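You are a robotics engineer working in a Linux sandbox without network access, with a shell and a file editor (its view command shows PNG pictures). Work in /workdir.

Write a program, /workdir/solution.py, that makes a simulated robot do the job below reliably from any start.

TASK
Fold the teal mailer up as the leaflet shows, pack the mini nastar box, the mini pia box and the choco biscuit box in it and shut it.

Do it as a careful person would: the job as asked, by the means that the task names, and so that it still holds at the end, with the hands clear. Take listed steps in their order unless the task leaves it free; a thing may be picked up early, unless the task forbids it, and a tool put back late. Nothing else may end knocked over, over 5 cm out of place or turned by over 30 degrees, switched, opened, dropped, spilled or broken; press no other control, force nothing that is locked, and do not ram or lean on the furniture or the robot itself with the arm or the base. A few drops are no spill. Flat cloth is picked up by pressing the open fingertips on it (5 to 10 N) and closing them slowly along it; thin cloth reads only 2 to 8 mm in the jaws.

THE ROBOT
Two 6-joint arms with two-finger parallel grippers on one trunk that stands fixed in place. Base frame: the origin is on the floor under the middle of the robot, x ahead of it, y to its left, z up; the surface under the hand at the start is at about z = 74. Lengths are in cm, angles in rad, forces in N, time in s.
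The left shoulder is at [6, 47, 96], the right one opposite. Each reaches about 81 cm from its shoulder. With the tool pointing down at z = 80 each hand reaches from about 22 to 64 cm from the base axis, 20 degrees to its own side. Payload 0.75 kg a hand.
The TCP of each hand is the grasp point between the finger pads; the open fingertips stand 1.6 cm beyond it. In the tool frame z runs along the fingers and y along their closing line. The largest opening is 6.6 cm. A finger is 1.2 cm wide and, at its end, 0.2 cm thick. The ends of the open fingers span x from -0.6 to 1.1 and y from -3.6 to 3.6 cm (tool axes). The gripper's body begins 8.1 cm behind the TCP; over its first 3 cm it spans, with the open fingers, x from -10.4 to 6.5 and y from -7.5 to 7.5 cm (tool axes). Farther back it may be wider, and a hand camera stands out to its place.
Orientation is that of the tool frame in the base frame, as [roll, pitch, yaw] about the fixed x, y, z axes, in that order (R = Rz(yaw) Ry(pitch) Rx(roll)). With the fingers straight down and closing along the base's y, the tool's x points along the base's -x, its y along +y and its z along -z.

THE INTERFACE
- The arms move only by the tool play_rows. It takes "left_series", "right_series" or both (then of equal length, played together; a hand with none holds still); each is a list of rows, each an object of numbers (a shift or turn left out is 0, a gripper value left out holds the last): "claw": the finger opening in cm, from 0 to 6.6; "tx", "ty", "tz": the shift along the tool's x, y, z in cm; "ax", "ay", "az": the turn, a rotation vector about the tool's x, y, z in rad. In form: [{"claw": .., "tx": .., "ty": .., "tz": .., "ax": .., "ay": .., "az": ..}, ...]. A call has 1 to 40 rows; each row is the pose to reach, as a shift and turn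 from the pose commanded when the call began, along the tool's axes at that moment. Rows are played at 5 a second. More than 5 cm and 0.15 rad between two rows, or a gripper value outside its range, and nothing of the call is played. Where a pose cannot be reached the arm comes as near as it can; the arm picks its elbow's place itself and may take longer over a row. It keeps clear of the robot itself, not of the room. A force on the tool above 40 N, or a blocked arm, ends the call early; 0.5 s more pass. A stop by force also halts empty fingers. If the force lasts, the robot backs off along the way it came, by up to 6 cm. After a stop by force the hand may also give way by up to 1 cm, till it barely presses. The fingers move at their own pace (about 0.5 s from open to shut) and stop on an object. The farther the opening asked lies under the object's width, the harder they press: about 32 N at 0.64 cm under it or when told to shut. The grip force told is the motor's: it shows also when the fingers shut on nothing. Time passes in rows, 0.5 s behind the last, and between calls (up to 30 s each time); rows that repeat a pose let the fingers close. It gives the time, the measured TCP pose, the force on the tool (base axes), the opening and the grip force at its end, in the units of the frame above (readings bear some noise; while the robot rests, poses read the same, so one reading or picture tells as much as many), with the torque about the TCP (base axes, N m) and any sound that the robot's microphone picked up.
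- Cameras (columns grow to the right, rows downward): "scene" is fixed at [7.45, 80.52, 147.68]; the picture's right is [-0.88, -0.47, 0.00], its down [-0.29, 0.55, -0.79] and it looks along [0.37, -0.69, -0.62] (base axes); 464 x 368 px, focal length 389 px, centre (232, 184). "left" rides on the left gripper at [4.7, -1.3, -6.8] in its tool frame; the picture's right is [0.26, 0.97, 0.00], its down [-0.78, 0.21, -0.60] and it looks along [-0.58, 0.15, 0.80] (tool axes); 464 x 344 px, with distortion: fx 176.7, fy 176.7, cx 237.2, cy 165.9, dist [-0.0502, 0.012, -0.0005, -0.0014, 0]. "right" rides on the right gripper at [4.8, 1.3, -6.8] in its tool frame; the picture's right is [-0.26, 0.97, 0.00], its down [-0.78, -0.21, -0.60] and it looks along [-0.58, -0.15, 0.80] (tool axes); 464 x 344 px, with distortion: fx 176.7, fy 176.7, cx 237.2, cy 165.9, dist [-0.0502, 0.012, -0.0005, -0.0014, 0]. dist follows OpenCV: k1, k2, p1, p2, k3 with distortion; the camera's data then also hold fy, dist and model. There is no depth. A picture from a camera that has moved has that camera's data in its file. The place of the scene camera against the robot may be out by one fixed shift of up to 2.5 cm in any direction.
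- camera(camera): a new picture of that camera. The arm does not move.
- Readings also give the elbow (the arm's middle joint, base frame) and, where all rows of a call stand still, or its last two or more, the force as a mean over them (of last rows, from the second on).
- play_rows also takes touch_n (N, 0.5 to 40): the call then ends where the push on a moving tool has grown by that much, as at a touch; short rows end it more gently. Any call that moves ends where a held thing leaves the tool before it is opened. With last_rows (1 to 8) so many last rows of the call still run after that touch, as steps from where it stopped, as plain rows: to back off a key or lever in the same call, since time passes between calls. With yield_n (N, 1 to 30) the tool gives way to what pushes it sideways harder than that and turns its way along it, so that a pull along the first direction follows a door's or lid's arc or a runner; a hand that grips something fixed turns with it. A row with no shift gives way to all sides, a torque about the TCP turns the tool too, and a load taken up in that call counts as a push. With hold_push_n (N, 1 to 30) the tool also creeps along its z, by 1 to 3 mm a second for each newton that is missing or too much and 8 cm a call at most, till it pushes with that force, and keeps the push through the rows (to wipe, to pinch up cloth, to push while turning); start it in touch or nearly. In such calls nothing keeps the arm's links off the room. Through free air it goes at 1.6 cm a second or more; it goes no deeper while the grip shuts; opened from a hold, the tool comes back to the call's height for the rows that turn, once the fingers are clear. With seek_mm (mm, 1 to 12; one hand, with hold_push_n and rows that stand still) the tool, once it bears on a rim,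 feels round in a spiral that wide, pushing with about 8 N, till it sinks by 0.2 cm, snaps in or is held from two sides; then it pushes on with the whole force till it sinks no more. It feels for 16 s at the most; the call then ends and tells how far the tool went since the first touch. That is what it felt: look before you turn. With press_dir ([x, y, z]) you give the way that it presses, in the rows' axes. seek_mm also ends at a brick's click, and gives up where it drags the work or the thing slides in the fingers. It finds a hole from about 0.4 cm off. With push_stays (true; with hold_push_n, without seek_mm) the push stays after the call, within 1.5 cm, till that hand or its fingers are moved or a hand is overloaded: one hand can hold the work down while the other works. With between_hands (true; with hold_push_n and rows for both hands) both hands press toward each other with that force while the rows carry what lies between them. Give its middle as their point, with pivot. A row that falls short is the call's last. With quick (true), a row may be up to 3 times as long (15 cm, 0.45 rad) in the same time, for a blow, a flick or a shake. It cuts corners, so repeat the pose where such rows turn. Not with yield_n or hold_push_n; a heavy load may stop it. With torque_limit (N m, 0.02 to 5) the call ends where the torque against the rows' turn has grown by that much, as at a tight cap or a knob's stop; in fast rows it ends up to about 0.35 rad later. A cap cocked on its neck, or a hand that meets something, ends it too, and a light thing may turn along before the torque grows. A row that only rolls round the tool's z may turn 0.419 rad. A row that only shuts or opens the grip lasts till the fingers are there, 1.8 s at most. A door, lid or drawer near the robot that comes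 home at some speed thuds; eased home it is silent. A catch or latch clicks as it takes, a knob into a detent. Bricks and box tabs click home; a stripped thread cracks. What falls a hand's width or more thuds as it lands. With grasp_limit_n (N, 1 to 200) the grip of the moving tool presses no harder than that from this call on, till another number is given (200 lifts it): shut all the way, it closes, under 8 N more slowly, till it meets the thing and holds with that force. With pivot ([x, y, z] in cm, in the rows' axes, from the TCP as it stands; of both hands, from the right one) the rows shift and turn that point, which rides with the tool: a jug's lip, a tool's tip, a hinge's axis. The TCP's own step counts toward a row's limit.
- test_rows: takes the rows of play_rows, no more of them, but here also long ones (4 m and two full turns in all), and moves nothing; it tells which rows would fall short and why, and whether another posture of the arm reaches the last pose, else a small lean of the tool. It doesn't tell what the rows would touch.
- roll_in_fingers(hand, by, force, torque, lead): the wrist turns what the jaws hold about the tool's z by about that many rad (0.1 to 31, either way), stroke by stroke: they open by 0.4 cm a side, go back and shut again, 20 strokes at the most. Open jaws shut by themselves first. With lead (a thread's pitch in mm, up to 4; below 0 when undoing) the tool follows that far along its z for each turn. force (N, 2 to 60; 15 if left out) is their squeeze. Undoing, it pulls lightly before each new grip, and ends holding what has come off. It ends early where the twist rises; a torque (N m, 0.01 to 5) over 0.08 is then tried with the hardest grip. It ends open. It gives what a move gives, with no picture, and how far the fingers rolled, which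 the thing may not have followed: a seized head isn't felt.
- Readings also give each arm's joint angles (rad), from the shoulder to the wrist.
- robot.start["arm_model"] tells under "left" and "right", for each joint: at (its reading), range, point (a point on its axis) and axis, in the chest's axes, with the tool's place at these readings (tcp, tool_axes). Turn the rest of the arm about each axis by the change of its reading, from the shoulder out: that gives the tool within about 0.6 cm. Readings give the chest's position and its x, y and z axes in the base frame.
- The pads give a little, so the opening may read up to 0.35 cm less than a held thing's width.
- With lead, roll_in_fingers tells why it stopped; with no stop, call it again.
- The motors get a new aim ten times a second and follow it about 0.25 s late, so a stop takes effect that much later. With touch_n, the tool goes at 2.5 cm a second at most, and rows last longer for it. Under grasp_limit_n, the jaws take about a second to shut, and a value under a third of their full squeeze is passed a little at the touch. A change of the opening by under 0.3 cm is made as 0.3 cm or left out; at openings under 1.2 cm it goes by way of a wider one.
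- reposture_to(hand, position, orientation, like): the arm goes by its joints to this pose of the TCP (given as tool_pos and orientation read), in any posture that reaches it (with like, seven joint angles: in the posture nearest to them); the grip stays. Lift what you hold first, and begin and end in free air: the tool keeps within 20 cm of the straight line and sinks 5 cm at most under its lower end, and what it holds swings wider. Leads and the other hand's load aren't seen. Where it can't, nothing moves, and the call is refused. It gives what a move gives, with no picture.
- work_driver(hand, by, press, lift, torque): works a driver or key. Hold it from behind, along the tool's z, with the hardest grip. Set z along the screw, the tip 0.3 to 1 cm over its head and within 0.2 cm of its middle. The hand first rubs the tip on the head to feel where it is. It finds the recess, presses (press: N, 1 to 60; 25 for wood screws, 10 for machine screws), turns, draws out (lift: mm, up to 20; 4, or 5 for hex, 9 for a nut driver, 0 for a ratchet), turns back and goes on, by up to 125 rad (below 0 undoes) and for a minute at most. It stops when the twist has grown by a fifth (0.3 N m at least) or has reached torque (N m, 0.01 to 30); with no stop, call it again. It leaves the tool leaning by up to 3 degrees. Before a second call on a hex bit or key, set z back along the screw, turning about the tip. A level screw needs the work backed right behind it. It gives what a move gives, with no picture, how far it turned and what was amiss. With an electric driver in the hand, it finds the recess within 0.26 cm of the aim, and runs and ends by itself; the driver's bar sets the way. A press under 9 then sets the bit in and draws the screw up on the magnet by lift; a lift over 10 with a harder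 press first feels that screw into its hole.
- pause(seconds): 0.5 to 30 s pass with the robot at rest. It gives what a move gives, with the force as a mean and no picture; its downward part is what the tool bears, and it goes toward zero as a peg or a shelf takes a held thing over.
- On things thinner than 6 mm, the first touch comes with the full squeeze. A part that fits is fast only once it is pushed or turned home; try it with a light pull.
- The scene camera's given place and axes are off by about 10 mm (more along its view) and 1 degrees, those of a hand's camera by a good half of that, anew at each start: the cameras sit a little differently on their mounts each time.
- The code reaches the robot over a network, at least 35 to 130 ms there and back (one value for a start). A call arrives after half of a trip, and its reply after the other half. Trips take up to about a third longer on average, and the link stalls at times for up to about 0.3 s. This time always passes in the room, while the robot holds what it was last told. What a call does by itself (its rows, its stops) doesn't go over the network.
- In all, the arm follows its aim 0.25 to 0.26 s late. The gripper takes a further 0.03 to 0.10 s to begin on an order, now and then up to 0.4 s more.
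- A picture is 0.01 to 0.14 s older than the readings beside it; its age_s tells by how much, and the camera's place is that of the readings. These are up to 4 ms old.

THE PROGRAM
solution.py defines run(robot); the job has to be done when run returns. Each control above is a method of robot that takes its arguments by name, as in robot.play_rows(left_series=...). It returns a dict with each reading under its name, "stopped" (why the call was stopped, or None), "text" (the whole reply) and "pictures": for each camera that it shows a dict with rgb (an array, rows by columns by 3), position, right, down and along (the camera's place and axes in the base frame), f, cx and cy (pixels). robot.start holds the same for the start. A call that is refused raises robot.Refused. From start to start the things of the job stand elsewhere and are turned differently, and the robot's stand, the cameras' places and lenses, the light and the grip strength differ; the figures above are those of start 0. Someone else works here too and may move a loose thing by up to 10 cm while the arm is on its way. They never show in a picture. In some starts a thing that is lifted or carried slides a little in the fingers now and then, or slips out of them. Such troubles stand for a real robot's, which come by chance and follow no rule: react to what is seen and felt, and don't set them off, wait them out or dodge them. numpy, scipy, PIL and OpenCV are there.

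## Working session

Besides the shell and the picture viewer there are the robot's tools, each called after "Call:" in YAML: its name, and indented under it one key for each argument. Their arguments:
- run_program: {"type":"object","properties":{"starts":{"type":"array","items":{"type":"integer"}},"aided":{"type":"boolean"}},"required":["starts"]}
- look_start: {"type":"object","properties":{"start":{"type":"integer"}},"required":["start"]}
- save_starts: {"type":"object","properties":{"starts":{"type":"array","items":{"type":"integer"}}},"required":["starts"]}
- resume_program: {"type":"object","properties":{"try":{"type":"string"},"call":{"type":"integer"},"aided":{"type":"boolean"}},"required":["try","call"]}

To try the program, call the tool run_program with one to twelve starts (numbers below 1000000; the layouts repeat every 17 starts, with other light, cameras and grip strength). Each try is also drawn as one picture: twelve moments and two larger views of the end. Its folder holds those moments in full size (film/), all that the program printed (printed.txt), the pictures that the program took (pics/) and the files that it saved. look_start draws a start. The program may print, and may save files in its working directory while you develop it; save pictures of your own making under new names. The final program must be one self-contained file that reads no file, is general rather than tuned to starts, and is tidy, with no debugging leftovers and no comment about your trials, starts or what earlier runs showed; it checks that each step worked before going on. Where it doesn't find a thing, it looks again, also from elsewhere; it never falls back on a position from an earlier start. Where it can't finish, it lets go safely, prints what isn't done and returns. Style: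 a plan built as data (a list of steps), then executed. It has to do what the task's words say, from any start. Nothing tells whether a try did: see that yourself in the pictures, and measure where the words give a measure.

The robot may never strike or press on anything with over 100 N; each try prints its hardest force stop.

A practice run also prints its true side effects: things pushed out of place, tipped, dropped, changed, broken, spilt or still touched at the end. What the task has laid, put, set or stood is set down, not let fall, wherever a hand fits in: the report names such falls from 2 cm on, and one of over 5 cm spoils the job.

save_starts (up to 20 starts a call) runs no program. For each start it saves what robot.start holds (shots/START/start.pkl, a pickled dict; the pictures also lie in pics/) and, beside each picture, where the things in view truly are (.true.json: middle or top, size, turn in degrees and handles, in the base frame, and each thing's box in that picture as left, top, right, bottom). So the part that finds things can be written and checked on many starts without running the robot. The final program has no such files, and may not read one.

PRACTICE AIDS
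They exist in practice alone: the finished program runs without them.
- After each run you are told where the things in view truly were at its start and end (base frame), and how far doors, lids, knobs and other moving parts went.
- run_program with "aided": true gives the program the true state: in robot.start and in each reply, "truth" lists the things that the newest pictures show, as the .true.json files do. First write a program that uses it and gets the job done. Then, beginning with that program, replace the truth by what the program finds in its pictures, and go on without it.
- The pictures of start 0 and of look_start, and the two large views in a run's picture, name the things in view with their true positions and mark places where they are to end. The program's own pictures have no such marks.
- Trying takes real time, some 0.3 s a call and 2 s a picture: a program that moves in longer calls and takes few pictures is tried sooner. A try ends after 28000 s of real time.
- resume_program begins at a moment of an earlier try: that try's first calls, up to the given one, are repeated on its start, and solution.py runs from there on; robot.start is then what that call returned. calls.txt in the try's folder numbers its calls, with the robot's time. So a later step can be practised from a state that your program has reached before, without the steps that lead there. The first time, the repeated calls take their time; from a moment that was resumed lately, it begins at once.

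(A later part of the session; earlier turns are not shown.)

```bash
cd /workdir && cat src/fold.py dev/proto.py dev/dev.py dev/build.sh dev/dr.sh dev/ev.sh dev/lg.sh
```

```text
BACK_GRIP = {        # angle of the back wall: the finger's distance from the hinge, azimuth, elevation, roll, opening
    15: (4.9, 0, 37, 0, OPEN), 45: (5.3, 0, 20, -20, OPEN), 65: (5.6, 14, 14, -55, 4.5), 85: (5.7, 24, 12, -80, 2.2),
    100: (5.5, 28, 16, -95, 2.0), 115: (5.3, 28, 23, -105, 2.5), 130: (5.1, 28, 28, -110, 3), 150: (5, 29, 32, -113, 3.6)}
TAB_GRIP = {         # where the finger presses (v, distance from the hinge), azimuth, elevation, side of the camera
    'back ear': (8.4, 2.8, -10, 23, -1), 'front ear': (-8.0, 2.8, 0, 55, 1), 'wing': (17.2, 3.2, 0, 12, 1)}
KEEP = 0.59          # part of a fold that stays after it was held for some seconds
SPRING = 0.25        # N cm by which a wall's crease resists, for each degree of the fold


def tag(aim, angles):  #DEV
    aim.angles = angles  #DEV
    return aim  #DEV


class Folding:
    """The moves that fold the mailer."""

    def reach(self, hand, aim, back=0.0, up=5.0):
        """Swing to a place clear of the aim and come to it in a straight line."""
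        self.rig.swing(hand, aim.but(UP * up, back))
        self.rig.go(hand, aim, step=1.5)

    def leave(self, hand, back=0.0, up=5.0, out=0.0):
        aim = self.rig.arms[hand].aim.but(push=(0, 0, 0))
        self.rig.go(hand, aim, aim.but(UP * up + self.box.R @ [SIDE[hand] * out, 0, 0], back), step=2, rest=0)

    def hold(self, hand, u, v, azimuth=0, force=22, elevation=57, roll=90, claw=OPEN):
        """Press the blank on the table with the fingertips."""
        aim = self.box.side_aim(hand, (u, v, CARD + 0.5 * cosd(elevation)), azimuth, elevation, roll, claw, centred=True)
        self.reach(hand, aim.but(UP), up=8)
        self.rig.go(hand, aim, aim.but(push=-UP * force), step=0.4, rest=2)

    def pinch_front(self, hand, force=16):
        """Hold the box down by its upright front wall."""
        point = folded('front', (SIDE[hand] * 3.5, -9.9, CARD / 2), self.box.angles)
        aim = self.box.side_aim(hand, point, 0, 55, 90, 4, centred=True)
        self.reach(hand, aim, up=6)
        self.rig.grip(hand, 0)
        self.rig.go(hand, aim.but(claw=0, push=-UP * force))

    def let_go(self, hand):
        self.rig.go(hand, self.rig.arms[hand].aim.but(push=(0, 0, 0)))
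        self.rig.grip(hand, 4, rest=1)
        self.leave(hand, up=6)

    def pry(self, hand, panel, edge, outward, lens, folds):
        """Raise a flat panel by its cut edge: the closing jaw presses on the edge and friction carries it."""
        box, rig = self.box, self.rig
        edge, outward = np.array([*edge, 0.05]), np.array([*outward, 0])

        def at(tip, claw=OPEN, push=(0, 0, 0)):
            return box.aim(tip, outward * cosd(81) + UP * sind(81), -outward, OPEN, lens, push).but(claw=claw)

        self.reach(hand, at(edge + outward + 1.15 * UP))
        rig.go(hand, at(edge + 0.7 * outward + 0.05 * UP), at(edge + 0.1 * outward),
               at(edge - 0.1 * outward, push=-8 * outward), step=0.3)
        rig.grip(hand, 0, limit=9)
        path = []
        for f in span(0, 1, 0.1):
            angles = {name: angle * f for name, angle in folds.items()}
            tilt = sum(angles.values())
            path.append(tag(at(folded(panel, edge, angles), 0, -8 * cosd(tilt) * outward - 3 * sind(tilt) * UP), angles))
        rig.go(hand, *path, step=0.5)
        rig.wait(3)
        self.peek(hand, 'pried')
        rig.grip(hand, OPEN, rest=1)
        rig.go(hand, rig.arms[hand].aim.but(box.R @ (2.5 * outward + UP), push=(0, 0, 0)))
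        self.leave(hand, up=3)
        box.angles.update({name: angle * 0.5 for name, angle in folds.items()})
        self.peek(hand, 'free')

    def swing_front(self, hand, top):
        """Bring one finger behind the raised edge of the front wall and swing the wall in."""
        box, rig, s = self.box, self.rig, SIDE[hand]
        start = box.angles['front']

        def on(angle, gap=0.0, load=1.0):
            radius = np.interp(angle, [30, 90, 130], [6.2, 5.9, 6.0])
            R = panel_pose('front', {'front': angle})[0]
            gap += 0.1 + 1.2 * max(0, sind(75 - angle))
            tip = folded('front', (s * 4.5, -WALL_V - radius, -gap), {'front': angle})
            tip[2] = max(tip[2], 0.5)
            push = R[:, 2] * load * SPRING * max(0, min(angle, 2.4 * (angle - start))) / radius
            wrist = np.array([s * 0.2, -0.14, 1])
            return tag(box.aim(tip, wrist, (0, 1, 0), OPEN, (-s, 0, 0), push), {'front': max(angle, box.angles['front'])})

        first = on(start, 0.5)
        self.reach(hand, first.but(box.R @ [0, -1.8, 0]), up=5)
        self.peek(hand, 'under')
        rig.go(hand, first, *map(on, span(start, top, 8)))
        rig.trim(hand)
        rig.wait(6)
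        self.peek(hand, 'up')
        box.angles['front'] = top * KEEP
        rig.go(hand, *[on(a, load=0) for a in span(top, top * KEEP - 18, 10)], step=1.5)
        self.leave(hand, up=5)
        self.peek(hand, 'free')

    def swing_back(self, hand, top):
        """Take the end of the back wall between the fingers (one under its raised ear) and swing the wall in."""
        box, rig, s = self.box, self.rig, SIDE[hand]
        start = box.angles['back']

        def on(angle, u=7.2, load=1.0):
            radius, *grip = lookup(BACK_GRIP, angle)
            R = panel_pose('back', {'back': angle})[0]
            tip = folded('back', (s * u, WALL_V + radius, -0.1 - 0.6 * max(0, cosd(1.2 * angle))), {'back': angle})
            force = load * SPRING * max(0, min(angle, 2.4 * (angle - start))) / radius
            push = force * (R[:, 2] - np.interp(angle, [50, 70, 110, 130], [0, 0.7, 0.7, 0]) * R[:, 1])
            return tag(box.side_aim(hand, tip, *grip, push), {'back': max(angle, box.angles['back'])})

        if start < 30:
            def at(u, w):
                return box.side_aim(hand, (s * u, 9.6, w), *BACK_GRIP[15][1:])

            self.reach(hand, at(14.2, 1.5))
            rig.go(hand, at(13.8, 0.7), at(10.3, 0.7), at(8.8, 1.1), on(15), step=0.6)
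        else:
            self.reach(hand, on(start - 12, 17), up=2, back=2)
            rig.go(hand, on(start - 12), step=1.5)
        self.peek(hand, 'under')
        if top > 120:  #DEV
            rig.go(hand, *map(on, span(max(start, 15), 100, 6))); self.peek(hand, 'mid')  #DEV
        rig.go(hand, *map(on, span(100 if top > 120 else max(start, 15), top, 6)))
        rig.trim(hand)
        rig.wait(6)
        self.peek(hand, 'up')
        box.angles['back'] = top * KEEP
        end = on(top * KEEP - 8, load=0).but(claw=4.5)
        rig.go(hand, *[on(a, load=0) for a in span(top, top * KEEP, 10)], end, step=1.5)
        self.leave(hand, back=8, up=0)
        self.peek(hand, 'free')

    def crease_tab(self, hand, kind, top):
        """Fold an ear or a wing in and squeeze it toward the panel it hangs on, the other finger behind that."""
        box, rig, s, panel = self.box, self.rig, SIDE[hand], f'{hand} {kind}'
        parent, (hinge, _) = PANELS[panel][:2]
        v, reach, azimuth, elevation, lens = TAB_GRIP[kind]
        behind = -panel_pose(parent, box.angles)[0][:, 2]
        wrist = heading(azimuth, elevation) * [s, 1, 1]

        def on(angle, gap=0.0):
            angles = {**box.angles, panel: angle}
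            tip = folded(panel, (hinge + s * reach, v, -gap), angles)
            claw = (folded(parent, (0, v, 0), angles) - tip) @ behind + np.interp(angle, [0, 40, 100, 125], [2.2, 0.8, 0.8, 0])
            return tag(box.aim(tip, wrist, behind, max(claw, 0), UP * lens), {panel: max(angle, box.angles[panel])})

        start = box.angles[panel]
        first = on(start - 5, 1.0)
        self.rig.swing(hand, first.but(UP, back=7))
        rig.go(hand, tag(first, None), step=1.5)
        rig.go(hand, *map(on, span(start, top, 9)))
        rig.wait(6)
        self.peek(hand, 'down')
        box.angles[panel] = top * KEEP
        rig.go(hand, *map(on, span(top, top * KEEP - 20, 12)))
        self.leave(hand, back=7, up=1)
        self.peek(hand, 'free')

    def raise_side(self, hand):
        """Slide one finger under the raised end of the side wall and stand the wall up."""
        box, rig, s = self.box, self.rig, SIDE[hand]
        outer = hand + ' outer'

        def at(u, w, roll=0):
            return box.side_aim(hand, (s * u, -3, w), 0, 37, roll, OPEN)

        def on(angle):
            radius, roll = lookup({5: (10.3, 0), 28: (9.8, 0), 36: (7.5, -15), 55: (6.3, -45)}, angle)
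            return tag(at(SIDE_U + radius * cosd(angle) + 0.15, radius * sind(angle), roll), {outer: max(angle - 10, box.angles[outer])})

        self.reach(hand, at(25.5, 1.5))
        rig.go(hand, at(24, 0.8), on(5), step=0.7)
        rig.go(hand, *map(on, span(5, 36, 4)))
        self.peek(hand, 'under')
        rig.go(hand, *map(on, span(36, 90, 8)))
        rig.trim(hand)
        rig.wait(5)
        self.peek(hand, 'up')
        box.angles[outer] = 90 * KEEP
        rig.go(hand, at(19, 4.5, -45), step=1.5)
        self.leave(hand, out=5, up=4)
        self.peek(hand, 'free')

    def roll_side(self, hand):
        """One finger keeps the outer wall up while the other rolls the inner wall over and down."""
        box, rig, s = self.box, self.rig, SIDE[hand]
        v = -1.0

        def on(angle, out=0.0):
            reach, tilt = lookup({72: (5.8, 20), 110: (5.6, 14), 150: (4.8, 5), 180: (4.5, 0)}, angle)
            angles = {hand + ' outer': 90, hand + ' top': angle / 2, hand + ' inner': angle / 2}
            inside = folded(hand + ' inner', (s * (INNER_U + reach), v, 0), angles)
            across = np.array([s * cosd(tilt), 0, -sind(tilt)])
            claw = (SIDE_U + 0.15 - s * inside[0]) / cosd(tilt)
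            wrist = np.array([s * sind(tilt), -sind(10), cosd(tilt)])
            return tag(box.aim(inside + [s * out, 0, 0], wrist, across, min(claw, OPEN), (0, 1, 0)), None if out else angles)

        self.reach(hand, on(72, 16), up=3)
        rig.go(hand, on(72, 1), on(72))
        self.peek(hand, 'up')
        rig.go(hand, *map(on, span(72, 120, 8)))
        self.peek(hand, 'flat')
        rig.go(hand, *map(on, span(120, 165, 8)))
        self.peek(hand, 'down')
        rig.go(hand, on(180))
        self.peek(hand, 'home')
        rig.grip(hand, 0, limit=20)
        self.peek(hand, 'squeezed')
        box.angles.update(on(180).angles)
        rig.grip(hand, 3)
        self.leave(hand, up=7)
        self.peek(hand, 'free')


CAL={'left':[-0.71,-0.42,0.41,1.94,-2.44,-1.59],'right':[0.23,0.34,-0.18,-0.53,-2.94,5.58]}
class Job(Folding):
    def __init__(self,robot):
        dev.JOB=self; self.robot=robot; self.rig=Rig(robot)
        for h,a in self.rig.arms.items(): a.offsets=np.radians(CAL[h]); a.settle()
        self.box=Mailer(35.66,5.76,-81.5); self.failed=False
    def peek(self,cam,tag='',sync=False):
        dev.snap(f'{self.rig.reply["clock"]:04.0f}_{tag}')
        tr=dev.seen(cam,self.robot.camera(camera=cam),tag)
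        if dev.DRY: return
        if tag in('free','sync'):
            ta=dev.true_angles(tr); self.failed|=any(abs(v-self.box.angles[k])>22 for k,v in ta.items()); self.box.angles.update(ta)
            if 'teal mailer' in tr: self.box.pose=dev.true_pose(tr)+[.76,-.04,0]
    def park(self,hand):
        s=SIDE[hand]
        self.rig.swing(hand,self.box.aim((s*22,-3,16),heading(0,50)*[s,1,1],(0,1,0),OPEN,(s,0,0),centred=True))
    def drag(self,hand,goal):
        for i in range(3):
            e=np.array(goal)-self.box.pose
            if np.abs(e[:2]).max()<1.2 and abs(e[2])<4: break
            self.hold(hand,SIDE[hand]*3,3,0,10,88); a=self.rig.arms[hand].aim; new=Mailer(*goal); new.pose[2]+=2*np.sign(e[2])
            to=new.world(self.box.local(a.p)); f=a.push+6*unit(to-a.p)
            self.rig.go(hand,a.but(push=f),Aim(to,new.R@self.box.R.T@a.R,a.claw,f),step=.7)
            self.box.pose=np.array(goal,float); self.leave(hand); self.peek(hand,'sync')
    def shift(self,hand,name,x,y,yaw):
        t=dev.TRUTH[name]; rig=self.rig
        def at(x,y,yaw,claw):
            for k in (0,180):
                g=Mailer(x,y,yaw+k)
                if (g.R[:,0]@(rig.arms[hand].points[1]-[x,y,96]))>0: break
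            lean=0 if np.hypot(x-6,y+47*SIDE[hand])<56 else 28
            return g.aim((0,0,.7),heading(0,90-lean),(0,1,0),claw,(1,0,0),centred=True),lean
        a,lean=at(t['centre'][0]+.76,t['centre'][1],t['yaw'],OPEN)
        self.reach(hand,a.but(2.5*UP),up=5); rig.trim(hand); self.peek(hand,'good'); a=rig.arms[hand].aim.but(-2.5*UP)
        rig.go(hand,a,step=.6); rig.grip(hand,0,limit=8,rest=6); dev.log('   grip',rig.arms[hand].width)
        b=Aim((x,y,a.p[2]),rot(UP*np.radians(wrap(yaw-t['yaw'],180)))@a.R,0); a=a.but(claw=0)
        rig.go(hand,a.but(3*UP),b.but(3*UP),b,step=1.5); rig.grip(hand,OPEN); self.leave(hand,up=8); self.peek(hand,'put'); dev.log('   ',dev.TRUTH[name]['centre'],dev.TRUTH[name]['yaw'])
    def show(self): self.peek('scene','sync')
def run(robot):
    job=Job(robot)
    try:
        skip=RESUME is not None
        for name,steps in PLAN:
            if skip and name==RESUME[1]: skip=False; dev.restore(RESUME[0],name)
            if skip: continue
            dev.checkpoint(name)
            for f,*args in steps: dev.log('-',f,*args); getattr(job,f)(*args)
            if job.failed and not dev.DRY: break
            if name==UNTIL: break
        dev.checkpoint('end')
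    except Trouble as e: dev.log('TROUBLE',e)
    finally: dev.save()
L,R='left','right'
PLAN=[('goods',[('shift',R,'mini pia box',30,-43,90),('shift',R,'choco biscuit box',54,-36,-160)]),
 ('drag',[('park',R),('drag',L,(37.5,0,-90)),('show',)]),
 ('pry front',[('hold',L,-2.5,1.3,14),('pry',R,'front',(-1,-12.2),(0,-1),(-1,0,0),{'front':50})]),
 ('raise front',[('swing_front',R,85),('leave',L)]),
 ('crease front',[('hold',L,-3,8.3,5),('swing_front',R,148)]),
 ('pry back',[('pry',R,'right back ear',(12.86,8),(1,0),(0,-1,0),{'right back ear':50}),('leave',L)]),
 ('raise back',[('hold',L,-4.5,-1.7,0,22,80,180,0),('swing_back',R,82),('leave',L,0,9)]),
 ('crease back',[('hold',L,-14.5,0.8,0,28),('swing_back',R,148),('leave',L),('show',)]),
 ('right ears',[('pinch_front',L),('crease_tab',R,'back ear',158),('crease_tab',R,'front ear',158),('let_go',L)]),
 ('left ears',[('park',L),('pinch_front',R),('crease_tab',L,'back ear',158),('crease_tab',L,'front ear',158),('show',)]),
 ('pry left',[('pry',L,'left inner',(-END_U,-2.6),(-1,0),(0,-1,0),{'left top':14,'left inner':46})]),
 ('raise left',[('raise_side',L)]),
 ('roll left',[('roll_side',L),('show',)]),
]
"""dev hooks: logging, truth, clearance, checkpoints"""
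import pickle,sys,os,numpy as np,cv2
sys.path.insert(0,'/workdir/dev'); import shape
from scipy.spatial import cKDTree
np.set_printoptions(precision=2,suppress=True,linewidth=200)
M=None; JOB=None; DRY=False; LOGF=None; TRUTH={}; REC=[]; SNAP=[]; QUIET=False; IGNORE=()
def log(*a):
    global LOGF
    if LOGF is None: LOGF=open('log.txt','w')
    print(*a,file=LOGF,flush=True)
def start(robot):
    TRUTH.update({t['name']:t for t in robot.start.get('truth',[])})
    if 'arm_model' in robot.start: return robot.start
    r=dict(robot.pause(seconds=.5)); r['arm_model']=pickle.load(open('/workdir/shots/5/start.pkl','rb'))['arm_model']; return r
def before(rig):
    if DRY: rig.robot.dry(rig)
def loc(p): return JOB.box.local(p) if getattr(JOB,'box',None) else p
def moved(rig,h):
    a=rig.arms[h]; r=rig.reply; R=JOB.box.R if getattr(JOB,'box',None) else np.eye(3)
    f=lambda v:' '.join('%.1f'%x for x in v)
    if not QUIET or r['stopped']: log(f"{r['clock']:.0f} {h[0]} [{f(loc(a.aim.p))}] e",' '.join('%.2f'%x for x in (a.tip(a.q)[0]-a.aim.p)@R),'F',' '.join('%.0f'%x for x in np.array(r.get(h+'_mean force',r[h+'_force']))@R),'w',a.width,'STOP '+str(r['stopped'])[:90] if r['stopped'] else '')
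    extra=[l[:130] for l in r['text'].split('\n') if l.strip() and not l.startswith(('left_','right_','chest','clock','left joints','right joints','stops so'))]
    if extra: log('   ',extra)
def panel_points(box):
    out={}
    for n,(_,_,_,o) in M.PANELS.items():
        if n not in _PP:
            o=np.array(o,np.float32); lo,hi=o.min(0),o.max(0)
            G=np.stack(np.meshgrid(np.arange(lo[0],hi[0]+.01,.4),np.arange(lo[1],hi[1]+.01,.4)),-1).reshape(-1,2)
            G=G[[cv2.pointPolygonTest(o,(float(x),float(y)),False)>=0 for x,y in G]]; _PP[n]=np.c_[G,np.full(len(G),.15)]
        out[n]=box.world(M.folded(n,_PP[n],box.angles))
    return out
_PP={}
NF=2*len(shape.FING)
def check(rig,h,track):
    if not DRY and not os.environ.get('CHECK'): return
    o=rig.arms[M.OTHER[h]]; CO=shape.armcloud(o,o.q_aim,o.aim.claw); a=rig.arms[h]; box=getattr(JOB,'box',None); worst={}
    PP=panel_points(box) if box else {}
    for k in sorted({*range(0,len(track),2),len(track)-1}):
        q,aim=track[k]; C=shape.armcloud(a,q,aim.claw); ang=getattr(aim,'angles',None)
        if ang: 
            keep=dict(box.angles); box.angles.update(ang); PP=panel_points(box); box.angles=keep
        g={'hands':shape.gap(CO,C)-1,'stand':shape.standgap(C)-.5,'table':C[NF:,2].min()-74,'j5':q[4]*3,'j3':q[2]*2,'j6':(3.1-abs(q[5]))*5}
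        T=cKDTree(C[NF:]); Fi=cKDTree(C[:NF][np.tile(shape.FING[:,2]<-3,2)]); TO=cKDTree(CO[np.r_[np.tile(shape.FING[:,2]<-2,2),np.ones(len(CO)-NF,bool)]])
        for n,P in PP.items():
            g['body-'+n]=T.query(P,distance_upper_bound=3)[0].min(); g['fing-'+n]=Fi.query(P,distance_upper_bound=3)[0].min()+.6
            if ang: g['other-'+n]=TO.query(P,distance_upper_bound=3)[0].min()+.4
        for n,v in g.items():
            if v<worst.get(n,(1.0,))[0]: worst[n]=(v,k)
    if worst: log('   CLOSE',h[0],loc(track[-1][1].p).round(1),len(track),' '.join(f'{n}:{v:.1f}@{k}' for n,(v,k) in worst.items()))
def snap(tag=''):
    if not DRY: return
    b=JOB.box; items=[(M.folded(n,np.c_[np.array(o),np.full(len(o),.15)],b.angles),(0,150,150),True) for n,(_,_,_,o) in M.PANELS.items()]
    for h,c in (('left',(200,0,0)),('right',(0,0,200))):
        a=JOB.rig.arms[h]; items.append((b.local(shape.armcloud(a,a.q_aim,a.aim.claw)),c,False))
    cv2.imwrite(f'/tmp/dry/{tag}.png',shape.views(items)[...,::-1])
NAMES={'front':'front wall','back':'back wall','lid':'lid','flap':'tuck flap'}
for _h in ('left','right'):
    NAMES.update({f'{_h} {a}':f'{_h} {b}' for a,b in (('front ear','front ear'),('back ear','back ear'),('wing','lid wing'),('outer','outer wall'),('top','wall top'),('inner','inner wall'))})
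def true_angles(tr): return {n:tr['teal mailer '+t]['now'] for n,t in NAMES.items() if 'teal mailer '+t in tr}
def true_pose(tr):
    if 'teal mailer' not in tr: return None
    t=tr['teal mailer']; p=np.array([*t['centre'][:2],t['yaw']],float); A=[np.array([0,0.])];B=[p[:2]]; ang=true_angles(TRUTH)
    for n,v in NAMES.items():
        if 'teal mailer '+v in tr and (n.endswith('outer') or n in('front','back') or (n.endswith(('top','inner')) and abs(ang.get(n.split()[0]+' outer',9))<1)): A.append(M.PANELS[n][1]);B.append(tr['teal mailer '+v]['pivot'][:2])
    A=np.array(A)@[1,1j];B=np.array(B)@[1,1j]; a=A-A.mean(); z=(B-B.mean())@a.conj()+150*np.exp(1j*np.radians(p[2])); z/=abs(z); c=B.mean()-z*A.mean()
    return np.array([c.real,c.imag,np.degrees(np.angle(z))])
def short(n): return ''.join(w[0] for w in n.split()) if ' ' in n else n
def seen(cam,reply,tag=''):
    tr={t['name']:t for t in reply.get('truth',[])}; TRUTH.update(tr); rig=JOB.rig
    REC.append(dict(cam=cam,pic=reply['pictures'][cam],q={h:a.q for h,a in rig.arms.items()},w={h:a.width for h,a in rig.arms.items()},truth=tr,tag=tag,clock=rig.reply['clock'],box=(JOB.box.pose.copy(),dict(JOB.box.angles)) if getattr(JOB,'box',None) else None))
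    if tr and not DRY:
        t=tr.get('teal mailer')
        log('  see',cam[0],tag,' '.join(f'{short(n)}={v:.0f}' for n,v in sorted(true_angles(tr).items()) if abs(v)>.9),true_pose(tr).round(1) if t else '','tilt %d'%t['tilt'] if t and t['tilt'] else '')
    return tr
def checkpoint(name):
    st={k:v for k,v in JOB.__dict__.items() if k not in('rig','robot')}
    pickle.dump((pack(st),{h:pack({k:v for k,v in a.__dict__.items()}) for h,a in JOB.rig.arms.items()}),open(f'cp_{name.replace(" ","_")}.pkl','wb'))
    log('==',name,'at',JOB.rig.reply['clock'])
def pack(o):
    if isinstance(o,dict): return {k:pack(v) for k,v in o.items()}
    if isinstance(o,list): return [pack(v) for v in o]
    if hasattr(o,'__dict__') and hasattr(M,type(o).__name__): return ('OBJ',type(o).__name__,pack(o.__dict__))
    return o
def unpack(o):
    if isinstance(o,dict): return {k:unpack(v) for k,v in o.items()}
    if isinstance(o,list): return [unpack(v) for v in o]
    if isinstance(o,tuple) and len(o)==3 and isinstance(o[0],str) and o[0]=='OBJ':
        x=object.__new__(getattr(M,o[1])); x.__dict__.update(unpack(o[2])); return x
    return o
def restore(run,name):
    st,arms=pickle.load(open(f'/workdir/runs/{run}/cp_{name.replace(" ","_")}.pkl','rb'))
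    JOB.__dict__.update(unpack(st))
    for h,a in JOB.rig.arms.items(): a.__dict__.update(unpack(arms[h]))
def save(): pickle.dump(REC,open('rec.pkl','wb'))
#!/bin/bash
# build.sh "<RESUME>" "<UNTIL>"
cd /workdir
{ echo "import sys; sys.path.insert(0,'/workdir/dev'); import dev, types"; cat src/core.py src/model.py src/fold.py dev/proto.py; echo "RESUME=${1:-None}; UNTIL=${2:-None}"; echo "dev.M=types.SimpleNamespace(**globals())"; } > solution.py
#!/bin/bash
cd /workdir; python3 dev/dry.py | sed -E 's/ fing-(left|right) (back|front) ear:[0-9.]+@[0-9]+//' | grep -v -E 'CLOSE . \[[^]]*\] [0-9]+$' | awk '/^- /{h=$0;next}{if(h!=""){print h;h=""};print}' | cut -c1-170
#!/bin/bash
# events of the newest run
d=$(ls -d /workdir/runs/* | tail -${2:-1} | head -1); grep -E -v '^[0-9]+ [lr] \[' $d/log.txt | grep -v -E '^- (leave|park|show)' | cut -c1-130 | tail -${1:-80}; grep STOP $d/log.txt | cut -c1-120
#!/bin/bash
cat $(ls -d /workdir/runs/* | tail -1)/log.txt | grep -v 'IK MISS' | sed 's/dq \[[^]]*\]//; s/  */ /g; s/\[ /[/g' | cut -c1-${2:-150} | tail -${1:-50}
```

```bash
cd /workdir && cat dev/shape.py dev/dry.py dev/opt.py dev/vis0.py; cat runs/021_start5/log.txt | tail -60; cat runs/021_start5/calls.txt | tail -40
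```

```text
"""dev only: gripper point cloud, clearance and drawing"""
import numpy as np, cv2
from scipy.spatial import cKDTree
def _box(x,y,z,st=.8):
    g=[np.linspace(a,b,max(2,int((b-a)/st)+1)) for a,b in (x,y,z)]
    P=np.stack(np.meshgrid(*g),-1).reshape(-1,3)
    k=sum((P[:,i]==g[i][0])|(P[:,i]==g[i][-1]) for i in range(3))>0
    return P[k]
# tip frame: origin between the fingertips
BODY=np.vstack([_box((-2.1,1.7),(-7.6,7.6),(-11.7,-9.1)),_box((-4,1),(-2.6,2.6),(-16.3,-11.7)),_box((-10.9,-6.5),(-2.1,2.1),(-14.5,-10.8)),
  _box((-6.5,-4),(-1.5,1.5),(-15.3,-13)),_box((3.9,6.1),(-2.4,2.4),(-10.3,-8.2)),_box((-2.9,2.2),(-2.9,2.9),(-23,-16.3))])
_F=[]
for d in np.arange(0,9.2,.4):
    yi=np.interp(d,[0,5.4,9.2],[0,.65,.7]); yo=np.interp(d,[0,2,4,5.5,9.2],[.15,1.05,2,2.5,2.6]); x0=np.interp(d,[0,6.5,9.2],[-.5,-2.9,-2.2]); x1=np.interp(d,[0,6.5,9.2],[.5,2.4,1.8])
    for x in np.linspace(x0,x1,5): _F+=[(x,yi,-d),(x,yo,-d)]
FING=np.array(_F)
def cloud(p,R,w):
    f=FING+[0,w/2,0]; return np.vstack([f,f*[1,-1,1],BODY])@R.T+p
def armcloud(a,q,w):
    p,R,A,P=a.tip(q); C=cloud(p,R,w); wr=p-R[:,2]*21.7; el=P[2]
    d=(el-wr)/np.linalg.norm(el-wr); e1=np.cross(d,[0,0,1.]); e1/=np.linalg.norm(e1); e2=np.cross(d,e1)
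    T=np.array([wr+d*t+3.2*(np.cos(k)*e1+np.sin(k)*e2) for t in np.arange(-2,28,2.) for k in np.arange(8)*np.pi/4])
    return np.vstack([C,T])
def gap(A,B): return cKDTree(A).query(B)[0].min()
def standgap(C): 
    d=np.c_[C[:,0]-17,C[:,2]-83.5]; return np.where((d>0).all(1),np.linalg.norm(d,axis=1),d.max(1)).min()
def _rot(ax,a): return cv2.Rodrigues(np.array(ax,float)*np.radians(a))[0]
def panels(A):
    """A: dict of angles -> {name: polygon in mailer frame}"""
    out={}; I=(np.eye(3),np.zeros(3))
    def hinge(T,pt,ax,a):
        Q=_rot(ax,a); pt=np.array([*pt,.15]); return T[0]@Q,T[1]+T[0]@(pt-Q@pt)
    def put(n,T,poly): out[n]=np.c_[np.array(poly,float),np.full(len(poly),.15)]@T[0].T+T[1]
    g=lambda n:A.get(n,0)
    put('base',I,[(-8.83,-4.9),(8.83,-4.9),(8.83,4.9),(-8.83,4.9)])
    W={}
    for n,t in (('f',-1),('b',1)):
        W[n]=hinge(I,(0,4.9*t),(t,0,0),g(n+'w')); put(n+'w',W[n],[(-8.45,4.9*t),(8.45,4.9*t),(8.45,12.2*t),(-8.45,12.2*t)])
    L=hinge(W['b'],(0,12.19),(1,0,0),g('lid')); put('lid',L,[(-7.7,12.19),(7.7,12.19),(7.7,21.66),(-7.7,21.66)])
    put('tf',hinge(L,(0,21.66),(1,0,0),g('tf')),[(-7.2,21.66),(7.2,21.66),(7.2,26.3),(6.2,28.08),(5.2,28.35),(-5.2,28.35),(-6.2,28.08),(-7.2,26.3)])
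    for m,s in (('l',-1),('r',1)):
        for n,t in (('f',-1),('b',1)):
            put(m+n+'e',hinge(W[n],(8.48*s,0),(0,-s,0),g(m+n+'e')),[(u*s,v*t) for u,v in [(8.48,5.2),(12.5,5.2),(12.86,5.6),(12.86,10.45),(10.3,11.9),(8.48,12)]])
        T=hinge(I,(8.83*s,0),(0,-s,0),g(m+'ow')); put(m+'ow',T,[(8.83*s,-5),(16.12*s,-5),(16.12*s,5),(8.83*s,5)])
        T=hinge(T,(16.12*s,0),(0,-s,0),g(m+'wt')); put(m+'wt',T,[(16.12*s,-4.62),(16.8*s,-4.62),(16.8*s,4.62),(16.12*s,4.62)])
        T=hinge(T,(16.8*s,0),(0,-s,0),g(m+'iw')); put(m+'iw',T,[(16.8*s,-4.62),(23.92*s,-4.33),(23.92*s,4.33),(16.8*s,4.62)])
        put(m+'lw',hinge(L,(7.68*s,0),(0,-s,0),g(m+'lw')),[(u*s,v) for u,v in [(7.68,12.45),(9.3,12.8),(10.7,13.5),(12.3,14.7),(14,16.5),(14,18.7),(7.68,21.03)]])
    return out
def views(items,S=9):
    """items: list of (points or polygon in mailer frame, colour, is_polygon)"""
    ims=[]
    for i,j,ri,rj in ((0,1,(-30,30),(-24,30)),(0,2,(-30,30),(-3,32)),(1,2,(-24,30),(-3,32))):
        im=np.full((54*S,(ri[1]-ri[0])*S,3),255,np.uint8); f=lambda P:np.c_[(P[:,i]-ri[0])*S,(rj[1]-P[:,j])*S].astype(np.int32)
        if j==2: cv2.line(im,(0,rj[1]*S),(2000,rj[1]*S),(0,0,0),1)
        for P,c,poly in items:
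            if poly: cv2.polylines(im,[f(P)],True,c,2)
            else:
                for x,y in f(P): cv2.circle(im,(int(x),int(y)),1,c,-1)
        ims.append(im)
    return np.hstack(ims)
import sys,pickle,runpy,os,glob,numpy as np
os.chdir('/workdir'); sys.path[:0]=['/workdir','/workdir/dev']; import rect,dev
g=runpy.run_path('/workdir/solution.py'); S=int(os.environ.get('S',5))
class Fake:
    def __init__(s):
        s.start=pickle.load(open(f'/workdir/shots/{S}/start.pkl','rb')); s.start['truth']=list(rect.truth(S).values()); s.r=dict(s.start); s.r['text']=''; s.r['stopped']=None
    def dry(s,rig):
        for h,a in rig.arms.items():
            q=np.zeros(7); q[g['JOINTS']]=a.q_aim; s.r[h+'_joint angles']=q; s.r[h+'_gripper_width']=a.aim.claw
    def play_rows(s,**k):
        s.r['clock']+=.5+.2*len(k.get('left_series',k.get('right_series'))); return dict(s.r)
    def camera(s,camera): return s.start
    def pause(s,seconds): s.r['clock']+=seconds; return dict(s.r)
os.makedirs('/tmp/dry',exist_ok=True); [os.remove(f) for f in glob.glob('/tmp/dry/*.png')]; f=Fake(); os.chdir('/tmp/dry'); dev.DRY=True; dev.QUIET=True; g['run'](f)
print(''.join(l for l in open('log.txt') if not l.startswith('==')),'dry time',f.r['clock'])
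"""dev only: search tool orientations with clearance"""
import sys,pickle,numpy as np,cv2,itertools
sys.path.insert(0,'/workdir/dev'); import shape
exec(open('/workdir/src/core.py').read()+open('/workdir/src/model.py').read())
from scipy.ndimage import distance_transform_edt
st=pickle.load(open('/workdir/shots/5/start.pkl','rb'))
ARMS={h:Arm(st['arm_model'][h],st['chest position']) for h in HANDS}
DM={}
for n,(_,_,_,o) in PANELS.items():
    im=np.ones((700,700),np.uint8); cv2.fillPoly(im,[np.int32((np.array(o)+35)*10)],0); DM[n]=(distance_transform_edt(im)/10).astype(np.float32)
def poses(angles): return {n:panel_pose(n,angles) for n in PANELS}
def dist(C,n,T):
    P=(C-T[1])@T[0]; i=np.clip(((P[:,:2]+35)*10).astype(int),0,699); return np.hypot(DM[n][i[:,1],i[:,0]],np.maximum(np.abs(P[:,2]-.15)-.15,0))
BOX=Mailer(37,0,-90); NF=len(shape.FING)
def orient(s,az,el,roll):
    """wrist direction, across direction: roll 0 = other finger above; roll>0 = other finger toward +v"""
    w=heading(az,el); up=heading(az+180,90-el); side=heading(az+90,0)
    return w*[s,1,1],(up*cosd(roll)+side*sind(roll))*[s,1,1],(side*cosd(roll)-up*sind(roll))*[s,1,1]
def clear(aim,T,touch=(),detail=False,box=BOX,extra=None):
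    C=shape.cloud(aim.p,aim.R,aim.claw); L=box.local(C); g={'stand':shape.standgap(C)-.7,'table':L[2*NF:,2].min()}
    far=np.r_[np.tile(shape.FING[:,2]<-2.5,2),np.ones(len(C)-2*NF,bool)]
    for n in PANELS:
        d=dist(L,n,T[n])
        g[n]=d[2*NF:].min() if n in touch or (abs(T[n][0][2,2]-1)<1e-6 and abs(T[n][1][2])<1e-6) else d.min()
    if extra is not None: g['other']=extra.query(C[::3],distance_upper_bound=6)[0].min()-.5
    k=min(g,key=g.get); return (g[k],k) if not detail else {k:round(float(v),1) for k,v in g.items() if v<2}
def q6(h,aim):
    q=ARMS[h].posture(aim); return None if q is None else q.round(1)
import pickle,sys,cv2
import numpy as np
from scipy.spatial.transform import Rotation as Rot
from scipy.ndimage import map_coordinates
from scipy.optimize import least_squares
np.set_printoptions(precision=2,suppress=True,linewidth=200)
def rot(v): return Rot.from_rotvec(np.array(v,float)).as_matrix()
def rvec(R): return Rot.from_matrix(R).as_rotvec()
def campose(p): 
    R=np.column_stack([p['right'],p['down'],p['along']]); return np.array(p['position'],float),Rot.from_matrix(R).as_matrix()
def proj(p,pose,P):
    d=(P-pose[0])@pose[1]; z=np.maximum(d[...,2],1e-3); x=d[...,0]/z; y=d[...,1]/z
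    if 'dist' in p:
        k1,k2,p1,p2,k3=p['dist']; r=np.minimum(x*x+y*y,6); g=1+k1*r+k2*r*r+k3*r**3
        x,y=x*g+2*p1*x*y+p2*(r+2*x*x), y*g+p1*(r+2*y*y)+2*p2*x*y
    return np.stack([p['f']*x+p['cx'],p.get('fy',p['f'])*y+p['cy']],-1)
HALF=[(0,-12.2),(8.4,-12.2),(8.45,-12.0),(10.3,-11.9),(12.86,-10.45),(12.86,-5.6),(12.5,-5.2),(12.5,-5.0),(16.08,-5.0),(16.1,-4.62),(23.92,-4.33),(23.92,4.33),(16.1,4.62),(16.08,5.0),(12.5,5.0),(12.5,5.2),(12.86,5.6),(12.86,10.45),(10.3,11.9),(8.45,12.0),(7.9,12.45),(9.3,12.8),(10.7,13.5),(12.3,14.7),(14.0,16.5),(14.0,18.7),(7.7,21.03),(7.7,21.66),(7.2,21.7),(7.2,26.3),(6.95,27.3),(6.2,28.08),(5.2,28.35),(0,28.35)]
def outline(half=HALF):
    h=np.array(half,float); return np.vstack([h,(h*[-1,1])[-2:0:-1]])
def samples(poly,step=.5,margin=.25):
    P=[];N=[];I=[]
    for i,(a,b) in enumerate(zip(poly,np.roll(poly,-1,0))):
        L=np.linalg.norm(b-a)
        if L<2*margin+.1: continue
        t=(b-a)/L
        for s in np.linspace(margin,L-margin,max(1,int((L-2*margin)/step)+1)): P.append(a+t*s);N.append([t[1],-t[0]]);I.append(i)
    return np.array(P),np.array(N),np.array(I)
def maps(rgb):
    f=rgb.astype(np.float32)
    teal=(f[...,1]-f[...,0])/(f[...,1]+f[...,0]+20)
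    return teal,f
def edges(p,pose,M,P,N,reach):
    """M=(centre,R). returns 3d pts, image normals, found pts"""
    c,R=M; P3=np.c_[P,np.zeros(len(P))]@R.T+c; N3=np.c_[N,np.zeros(len(P))]@R.T
    facing=((pose[0]-P3)*N3).sum(1)>0
    P3[:,2]=np.where(facing,74.0,74.3)
    q=proj(p,pose,P3); T3=np.cross([0,0,1],N3); t=proj(p,pose,P3+.05*T3)-q; t/=np.linalg.norm(t,axis=1)[:,None]+1e-9
    n=np.c_[t[:,1],-t[:,0]]; n*=np.sign(((proj(p,pose,P3+.05*N3)-q)*n).sum(1))[:,None]
    f=p['rgb'].astype(np.float32); g=cv2.GaussianBlur(f[...,0]-f[...,1],(0,0),.6); teal,_=maps(p['rgb']); red=f[...,0]
    s=np.arange(-reach-2,reach+2.01,.5); Q=q[:,None]+n[:,None]*s[None,:,None]
    sm=lambda im:map_coordinates(im,[Q[...,1],Q[...,0]],order=1,mode='nearest')
    G=sm(g);Te=sm(teal);Re=sm(red)
    d=G[:,5:-3]-G[:,3:-5]; ok=(Te[:,:-8]>.2)&(Te[:,8:]<.05)&(Re[:,8:]>70)
    sc=np.where(ok,d,0)*(1-.5*np.abs(s[4:-4])/reach); k=sc.argmax(1); i=np.arange(len(k)); kk=np.clip(k,1,d.shape[1]-2)
    a,b_,c_=d[i,kk-1],d[i,kk],d[i,kk+1]; off=np.clip(.5*(a-c_)/np.minimum(a-2*b_+c_,-1e-6),-1,1)
    e=s[4:-4][kk]+off*.5; E=q+n*e[:,None]; H,W=g.shape
    good=(sc[i,k]>4)&(E[:,0]>3)&(E[:,0]<W-4)&(E[:,1]>3)&(E[:,1]<H-4)&(((P3-pose[0])@pose[1])[:,2]>2)
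    return P3,n,E,good
def fit(p,M,poly,pose=None,reaches=(25,15,8,4,3,2)):
    pose=pose or campose(p); P,N,I=samples(poly)
    for reach in reaches:
        P3,n,E,g=edges(p,pose,M,P,N,reach)
        def mk(x): return pose[0]+x[:3],rot(x[3:])@pose[1]
        def res(x): return np.r_[((proj(p,mk(x),P3[g])-E[g])*n[g]).sum(1),x[:3]*.5,x[3:]*10]
        r=least_squares(res,np.zeros(6),loss='cauchy',f_scale=reach/4); pose=mk(r.x)
    return pose,r.fun[:-6],I[g]
def mpose(t):
    return np.array(t['centre'],float),rot([0,0,np.radians(t['yaw'])])
def draw(p,pose,M,poly,sc=2):
    im=cv2.resize(p['rgb'],None,fx=sc,fy=sc,interpolation=cv2.INTER_CUBIC)
    P,N,I=samples(poly,.3,0.02); q=proj(p,pose,np.c_[P,np.zeros(len(P))+.2]@M[1].T+M[0])
    for x,y in q: 
        if abs(x)<1e4 and abs(y)<1e4: cv2.circle(im,(int((x+.5)*sc),int((y+.5)*sc)),1,(255,0,0),-1)
    return im
  see r pried  [ 39.6   1.  -76.7] 
98 r [4.0 -6.4 6.2] e 0.79 1.64 -0.25 F -1 0 -4 w 6.59 
99 r [4.0 -8.9 7.2] e 0.14 0.22 -0.38 F -9 5 -3 w 6.59 
100 r [4.0 -8.9 10.2] e 0.18 0.13 -0.48 F 1 -1 -5 w 6.59 
  see r free  [ 39.6   1.  -76.8] 
== raise front at 100.2
- swing_front right 85
102 r [4.1 -9.6 3.7] e 0.12 0.18 -0.09 F -1 1 3 w 6.59 
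103 r [4.1 -9.6 -1.3] e 0.06 0.10 1.74 F -0 -0 4 w 6.59 STOP stopped in row 5 (right hand): the force on the tool passed its limit at 42 N (the reading
    ['stopped in row 5 (right hand): the force on the tool passed its limit at 42 N (the readings are from after the stop); the commande']
  see r under  [ 39.6   1.  -76.8] 
105 r [4.1 -2.4 6.5] e -0.02 -7.06 -6.02 F -2 3 5 w 6.61 STOP stopped in row 4 (right hand): the force on the tool passed its limit at 49 N (the reading
    ['stopped in row 4 (right hand): the force on the tool passed its limit at 49 N (the readings are from after the stop); the commande']
  see r up  [ 39.6   1.  -76.7] 
114 r [4.1 -7.4 3.0] e -0.01 -0.10 -0.20 F 0 2 2 w 6.59 
116 r [4.1 -7.4 8.0] e 0.15 -0.32 -0.32 F 1 -0 -5 w 6.59 
  see r free  [ 39.6   1.  -76.7] 
- leave left
119 l [-4.6 -0.6 5.6] e 0.95 2.04 3.38 F 5 5 -4 w 6.61 
== crease front at 118.9
- hold left -4 9 10
120 l [-4.0 9.0 9.6] e 0.24 1.92 3.81 F -8 -6 0 w 6.61 
122 l [-4.0 9.0 1.6] e 0.51 2.21 3.70 F -7 -6 4 w 6.61 
125 l [-4.0 9.0 0.6] e -0.61 1.38 0.22 F -2 -1 3 w 6.61 
- swing_front right 148
126 r [4.1 -9.6 3.7] e 0.03 -0.16 -0.15 F -1 2 2 w 6.59 
128 r [4.1 -9.6 -1.3] e 0.03 -0.34 1.80 F 2 -0 4 w 6.61 STOP stopped in row 5 (right hand): the force on the tool passed its limit at 44 N (the reading
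    ['stopped in row 5 (right hand): the force on the tool passed its limit at 44 N (the readings are from after the stop); the commande']
  see r under  [ 39.6   0.9 -76.7] 
129 r [4.1 3.3 4.0] e -0.05 -13.26 -3.52 F -1 3 4 w 6.61 STOP stopped in row 4 (right hand): the force on the tool passed its limit at 50 N (the reading
    ['stopped in row 4 (right hand): the force on the tool passed its limit at 50 N (the readings are from after the stop); the commande']
  see r up  [ 39.6   0.9 -76.7] 
140 r [4.1 -4.1 6.1] e 0.01 -0.21 -0.47 F -7 9 -4 w 6.59 
142 r [4.1 -4.1 11.1] e 0.13 -0.28 -0.63 F 1 0 -5 w 6.59 
  see r free  [ 39.6   0.9 -76.7] 
== pry back at 141.5
- pry right right back ear (12.86, 8) (1, 0) (0, -1, 0) {'right back ear': 50}
145 r [10.6 8.0 6.7] e 0.07 -0.22 -0.36 F 7 -16 1 w 6.59 
147 r [10.6 8.0 1.7] e -0.07 -0.12 -0.16 F -1 1 4 w 6.59 
150 r [9.5 8.0 0.6] e -2.82 -1.66 -0.19 F 10 -17 3 w 6.61 
156 r [9.5 8.0 0.6] e -3.39 -1.78 -0.13 F 4 -6 2 w 0.0 
158 r [8.1 8.0 4.0] e -1.92 -1.52 -0.98 F 8 -15 0 w 0.0 
  see r pried  [ 38.7   7.  -85.2] 
164 r [8.1 8.0 4.0] e -1.95 -1.48 -0.80 F 6 -10 1 w 6.61 
165 r [10.6 8.0 5.0] e 0.20 -0.11 -0.79 F -8 19 -3 w 6.61 
166 r [10.6 8.0 8.0] e 0.26 -0.35 -0.90 F 0 -0 -5 w 6.61 
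  see r free  [ 38.7   7.  -85.2] 
- leave left
169 l [0.8 8.7 5.6] e -0.05 2.45 4.12 F 4 6 -4 w 6.61 
== raise back at 169.0
- hold left -4.5 -1.7 0 22 80 180 0
177 l [-4.5 -1.7 9.4] e 0.24 2.01 3.55 F 6 6 -2 w 0.0 
179 l [-4.5 -1.7 1.4] e 0.81 2.29 3.70 F 1 -0 2 w 0.0 
182 l [-4.5 -1.7 0.4] e -0.39 1.25 1.13 F 1 1 2 w 0.0 
- swing_back right 82
184 r [12.2 9.6 9.1] e 0.19 -0.23 -0.73 F -5 12 -4 w 6.61 
186 r [12.2 9.6 4.1] e 0.11 -0.08 -0.12 F 4 -8 4 w 6.61 
190 r [5.2 9.8 3.3] e -0.13 -0.23 -0.27 F 8 -12 4 w 6.61 
  see r under  [ 38.7   7.3 -85.1] 
TROUBLE the right hand cannot reach [45. -0. 80.]
48 103.4 s play_rows
49 103.5 s camera
50 104.8 s play_rows
51 111.3 s pause
52 111.4 s camera
53 114.5 s play_rows
54 115.9 s play_rows
55 116.0 s camera
56 118.9 s play_rows
57 120.1 s play_rows
58 122.1 s play_rows
59 125.3 s play_rows
60 126.3 s play_rows
61 128.0 s play_rows
62 128.1 s camera
63 129.4 s play_rows
64 136.0 s pause
65 136.1 s camera
66 140.1 s play_rows
67 141.5 s play_rows
68 141.6 s camera
69 145.4 s play_rows
70 147.1 s play_rows
71 150.0 s play_rows
72 155.6 s play_rows
73 158.4 s play_rows
74 162.0 s pause
75 162.1 s camera
76 163.5 s play_rows
77 164.9 s play_rows
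78 166.1 s play_rows
79 166.2 s camera
80 169.0 s play_rows
81 176.8 s play_rows
82 178.8 s play_rows
83 182.1 s play_rows
84 184.5 s play_rows
85 186.2 s play_rows
86 189.8 s play_rows
87 189.9 s camera
```

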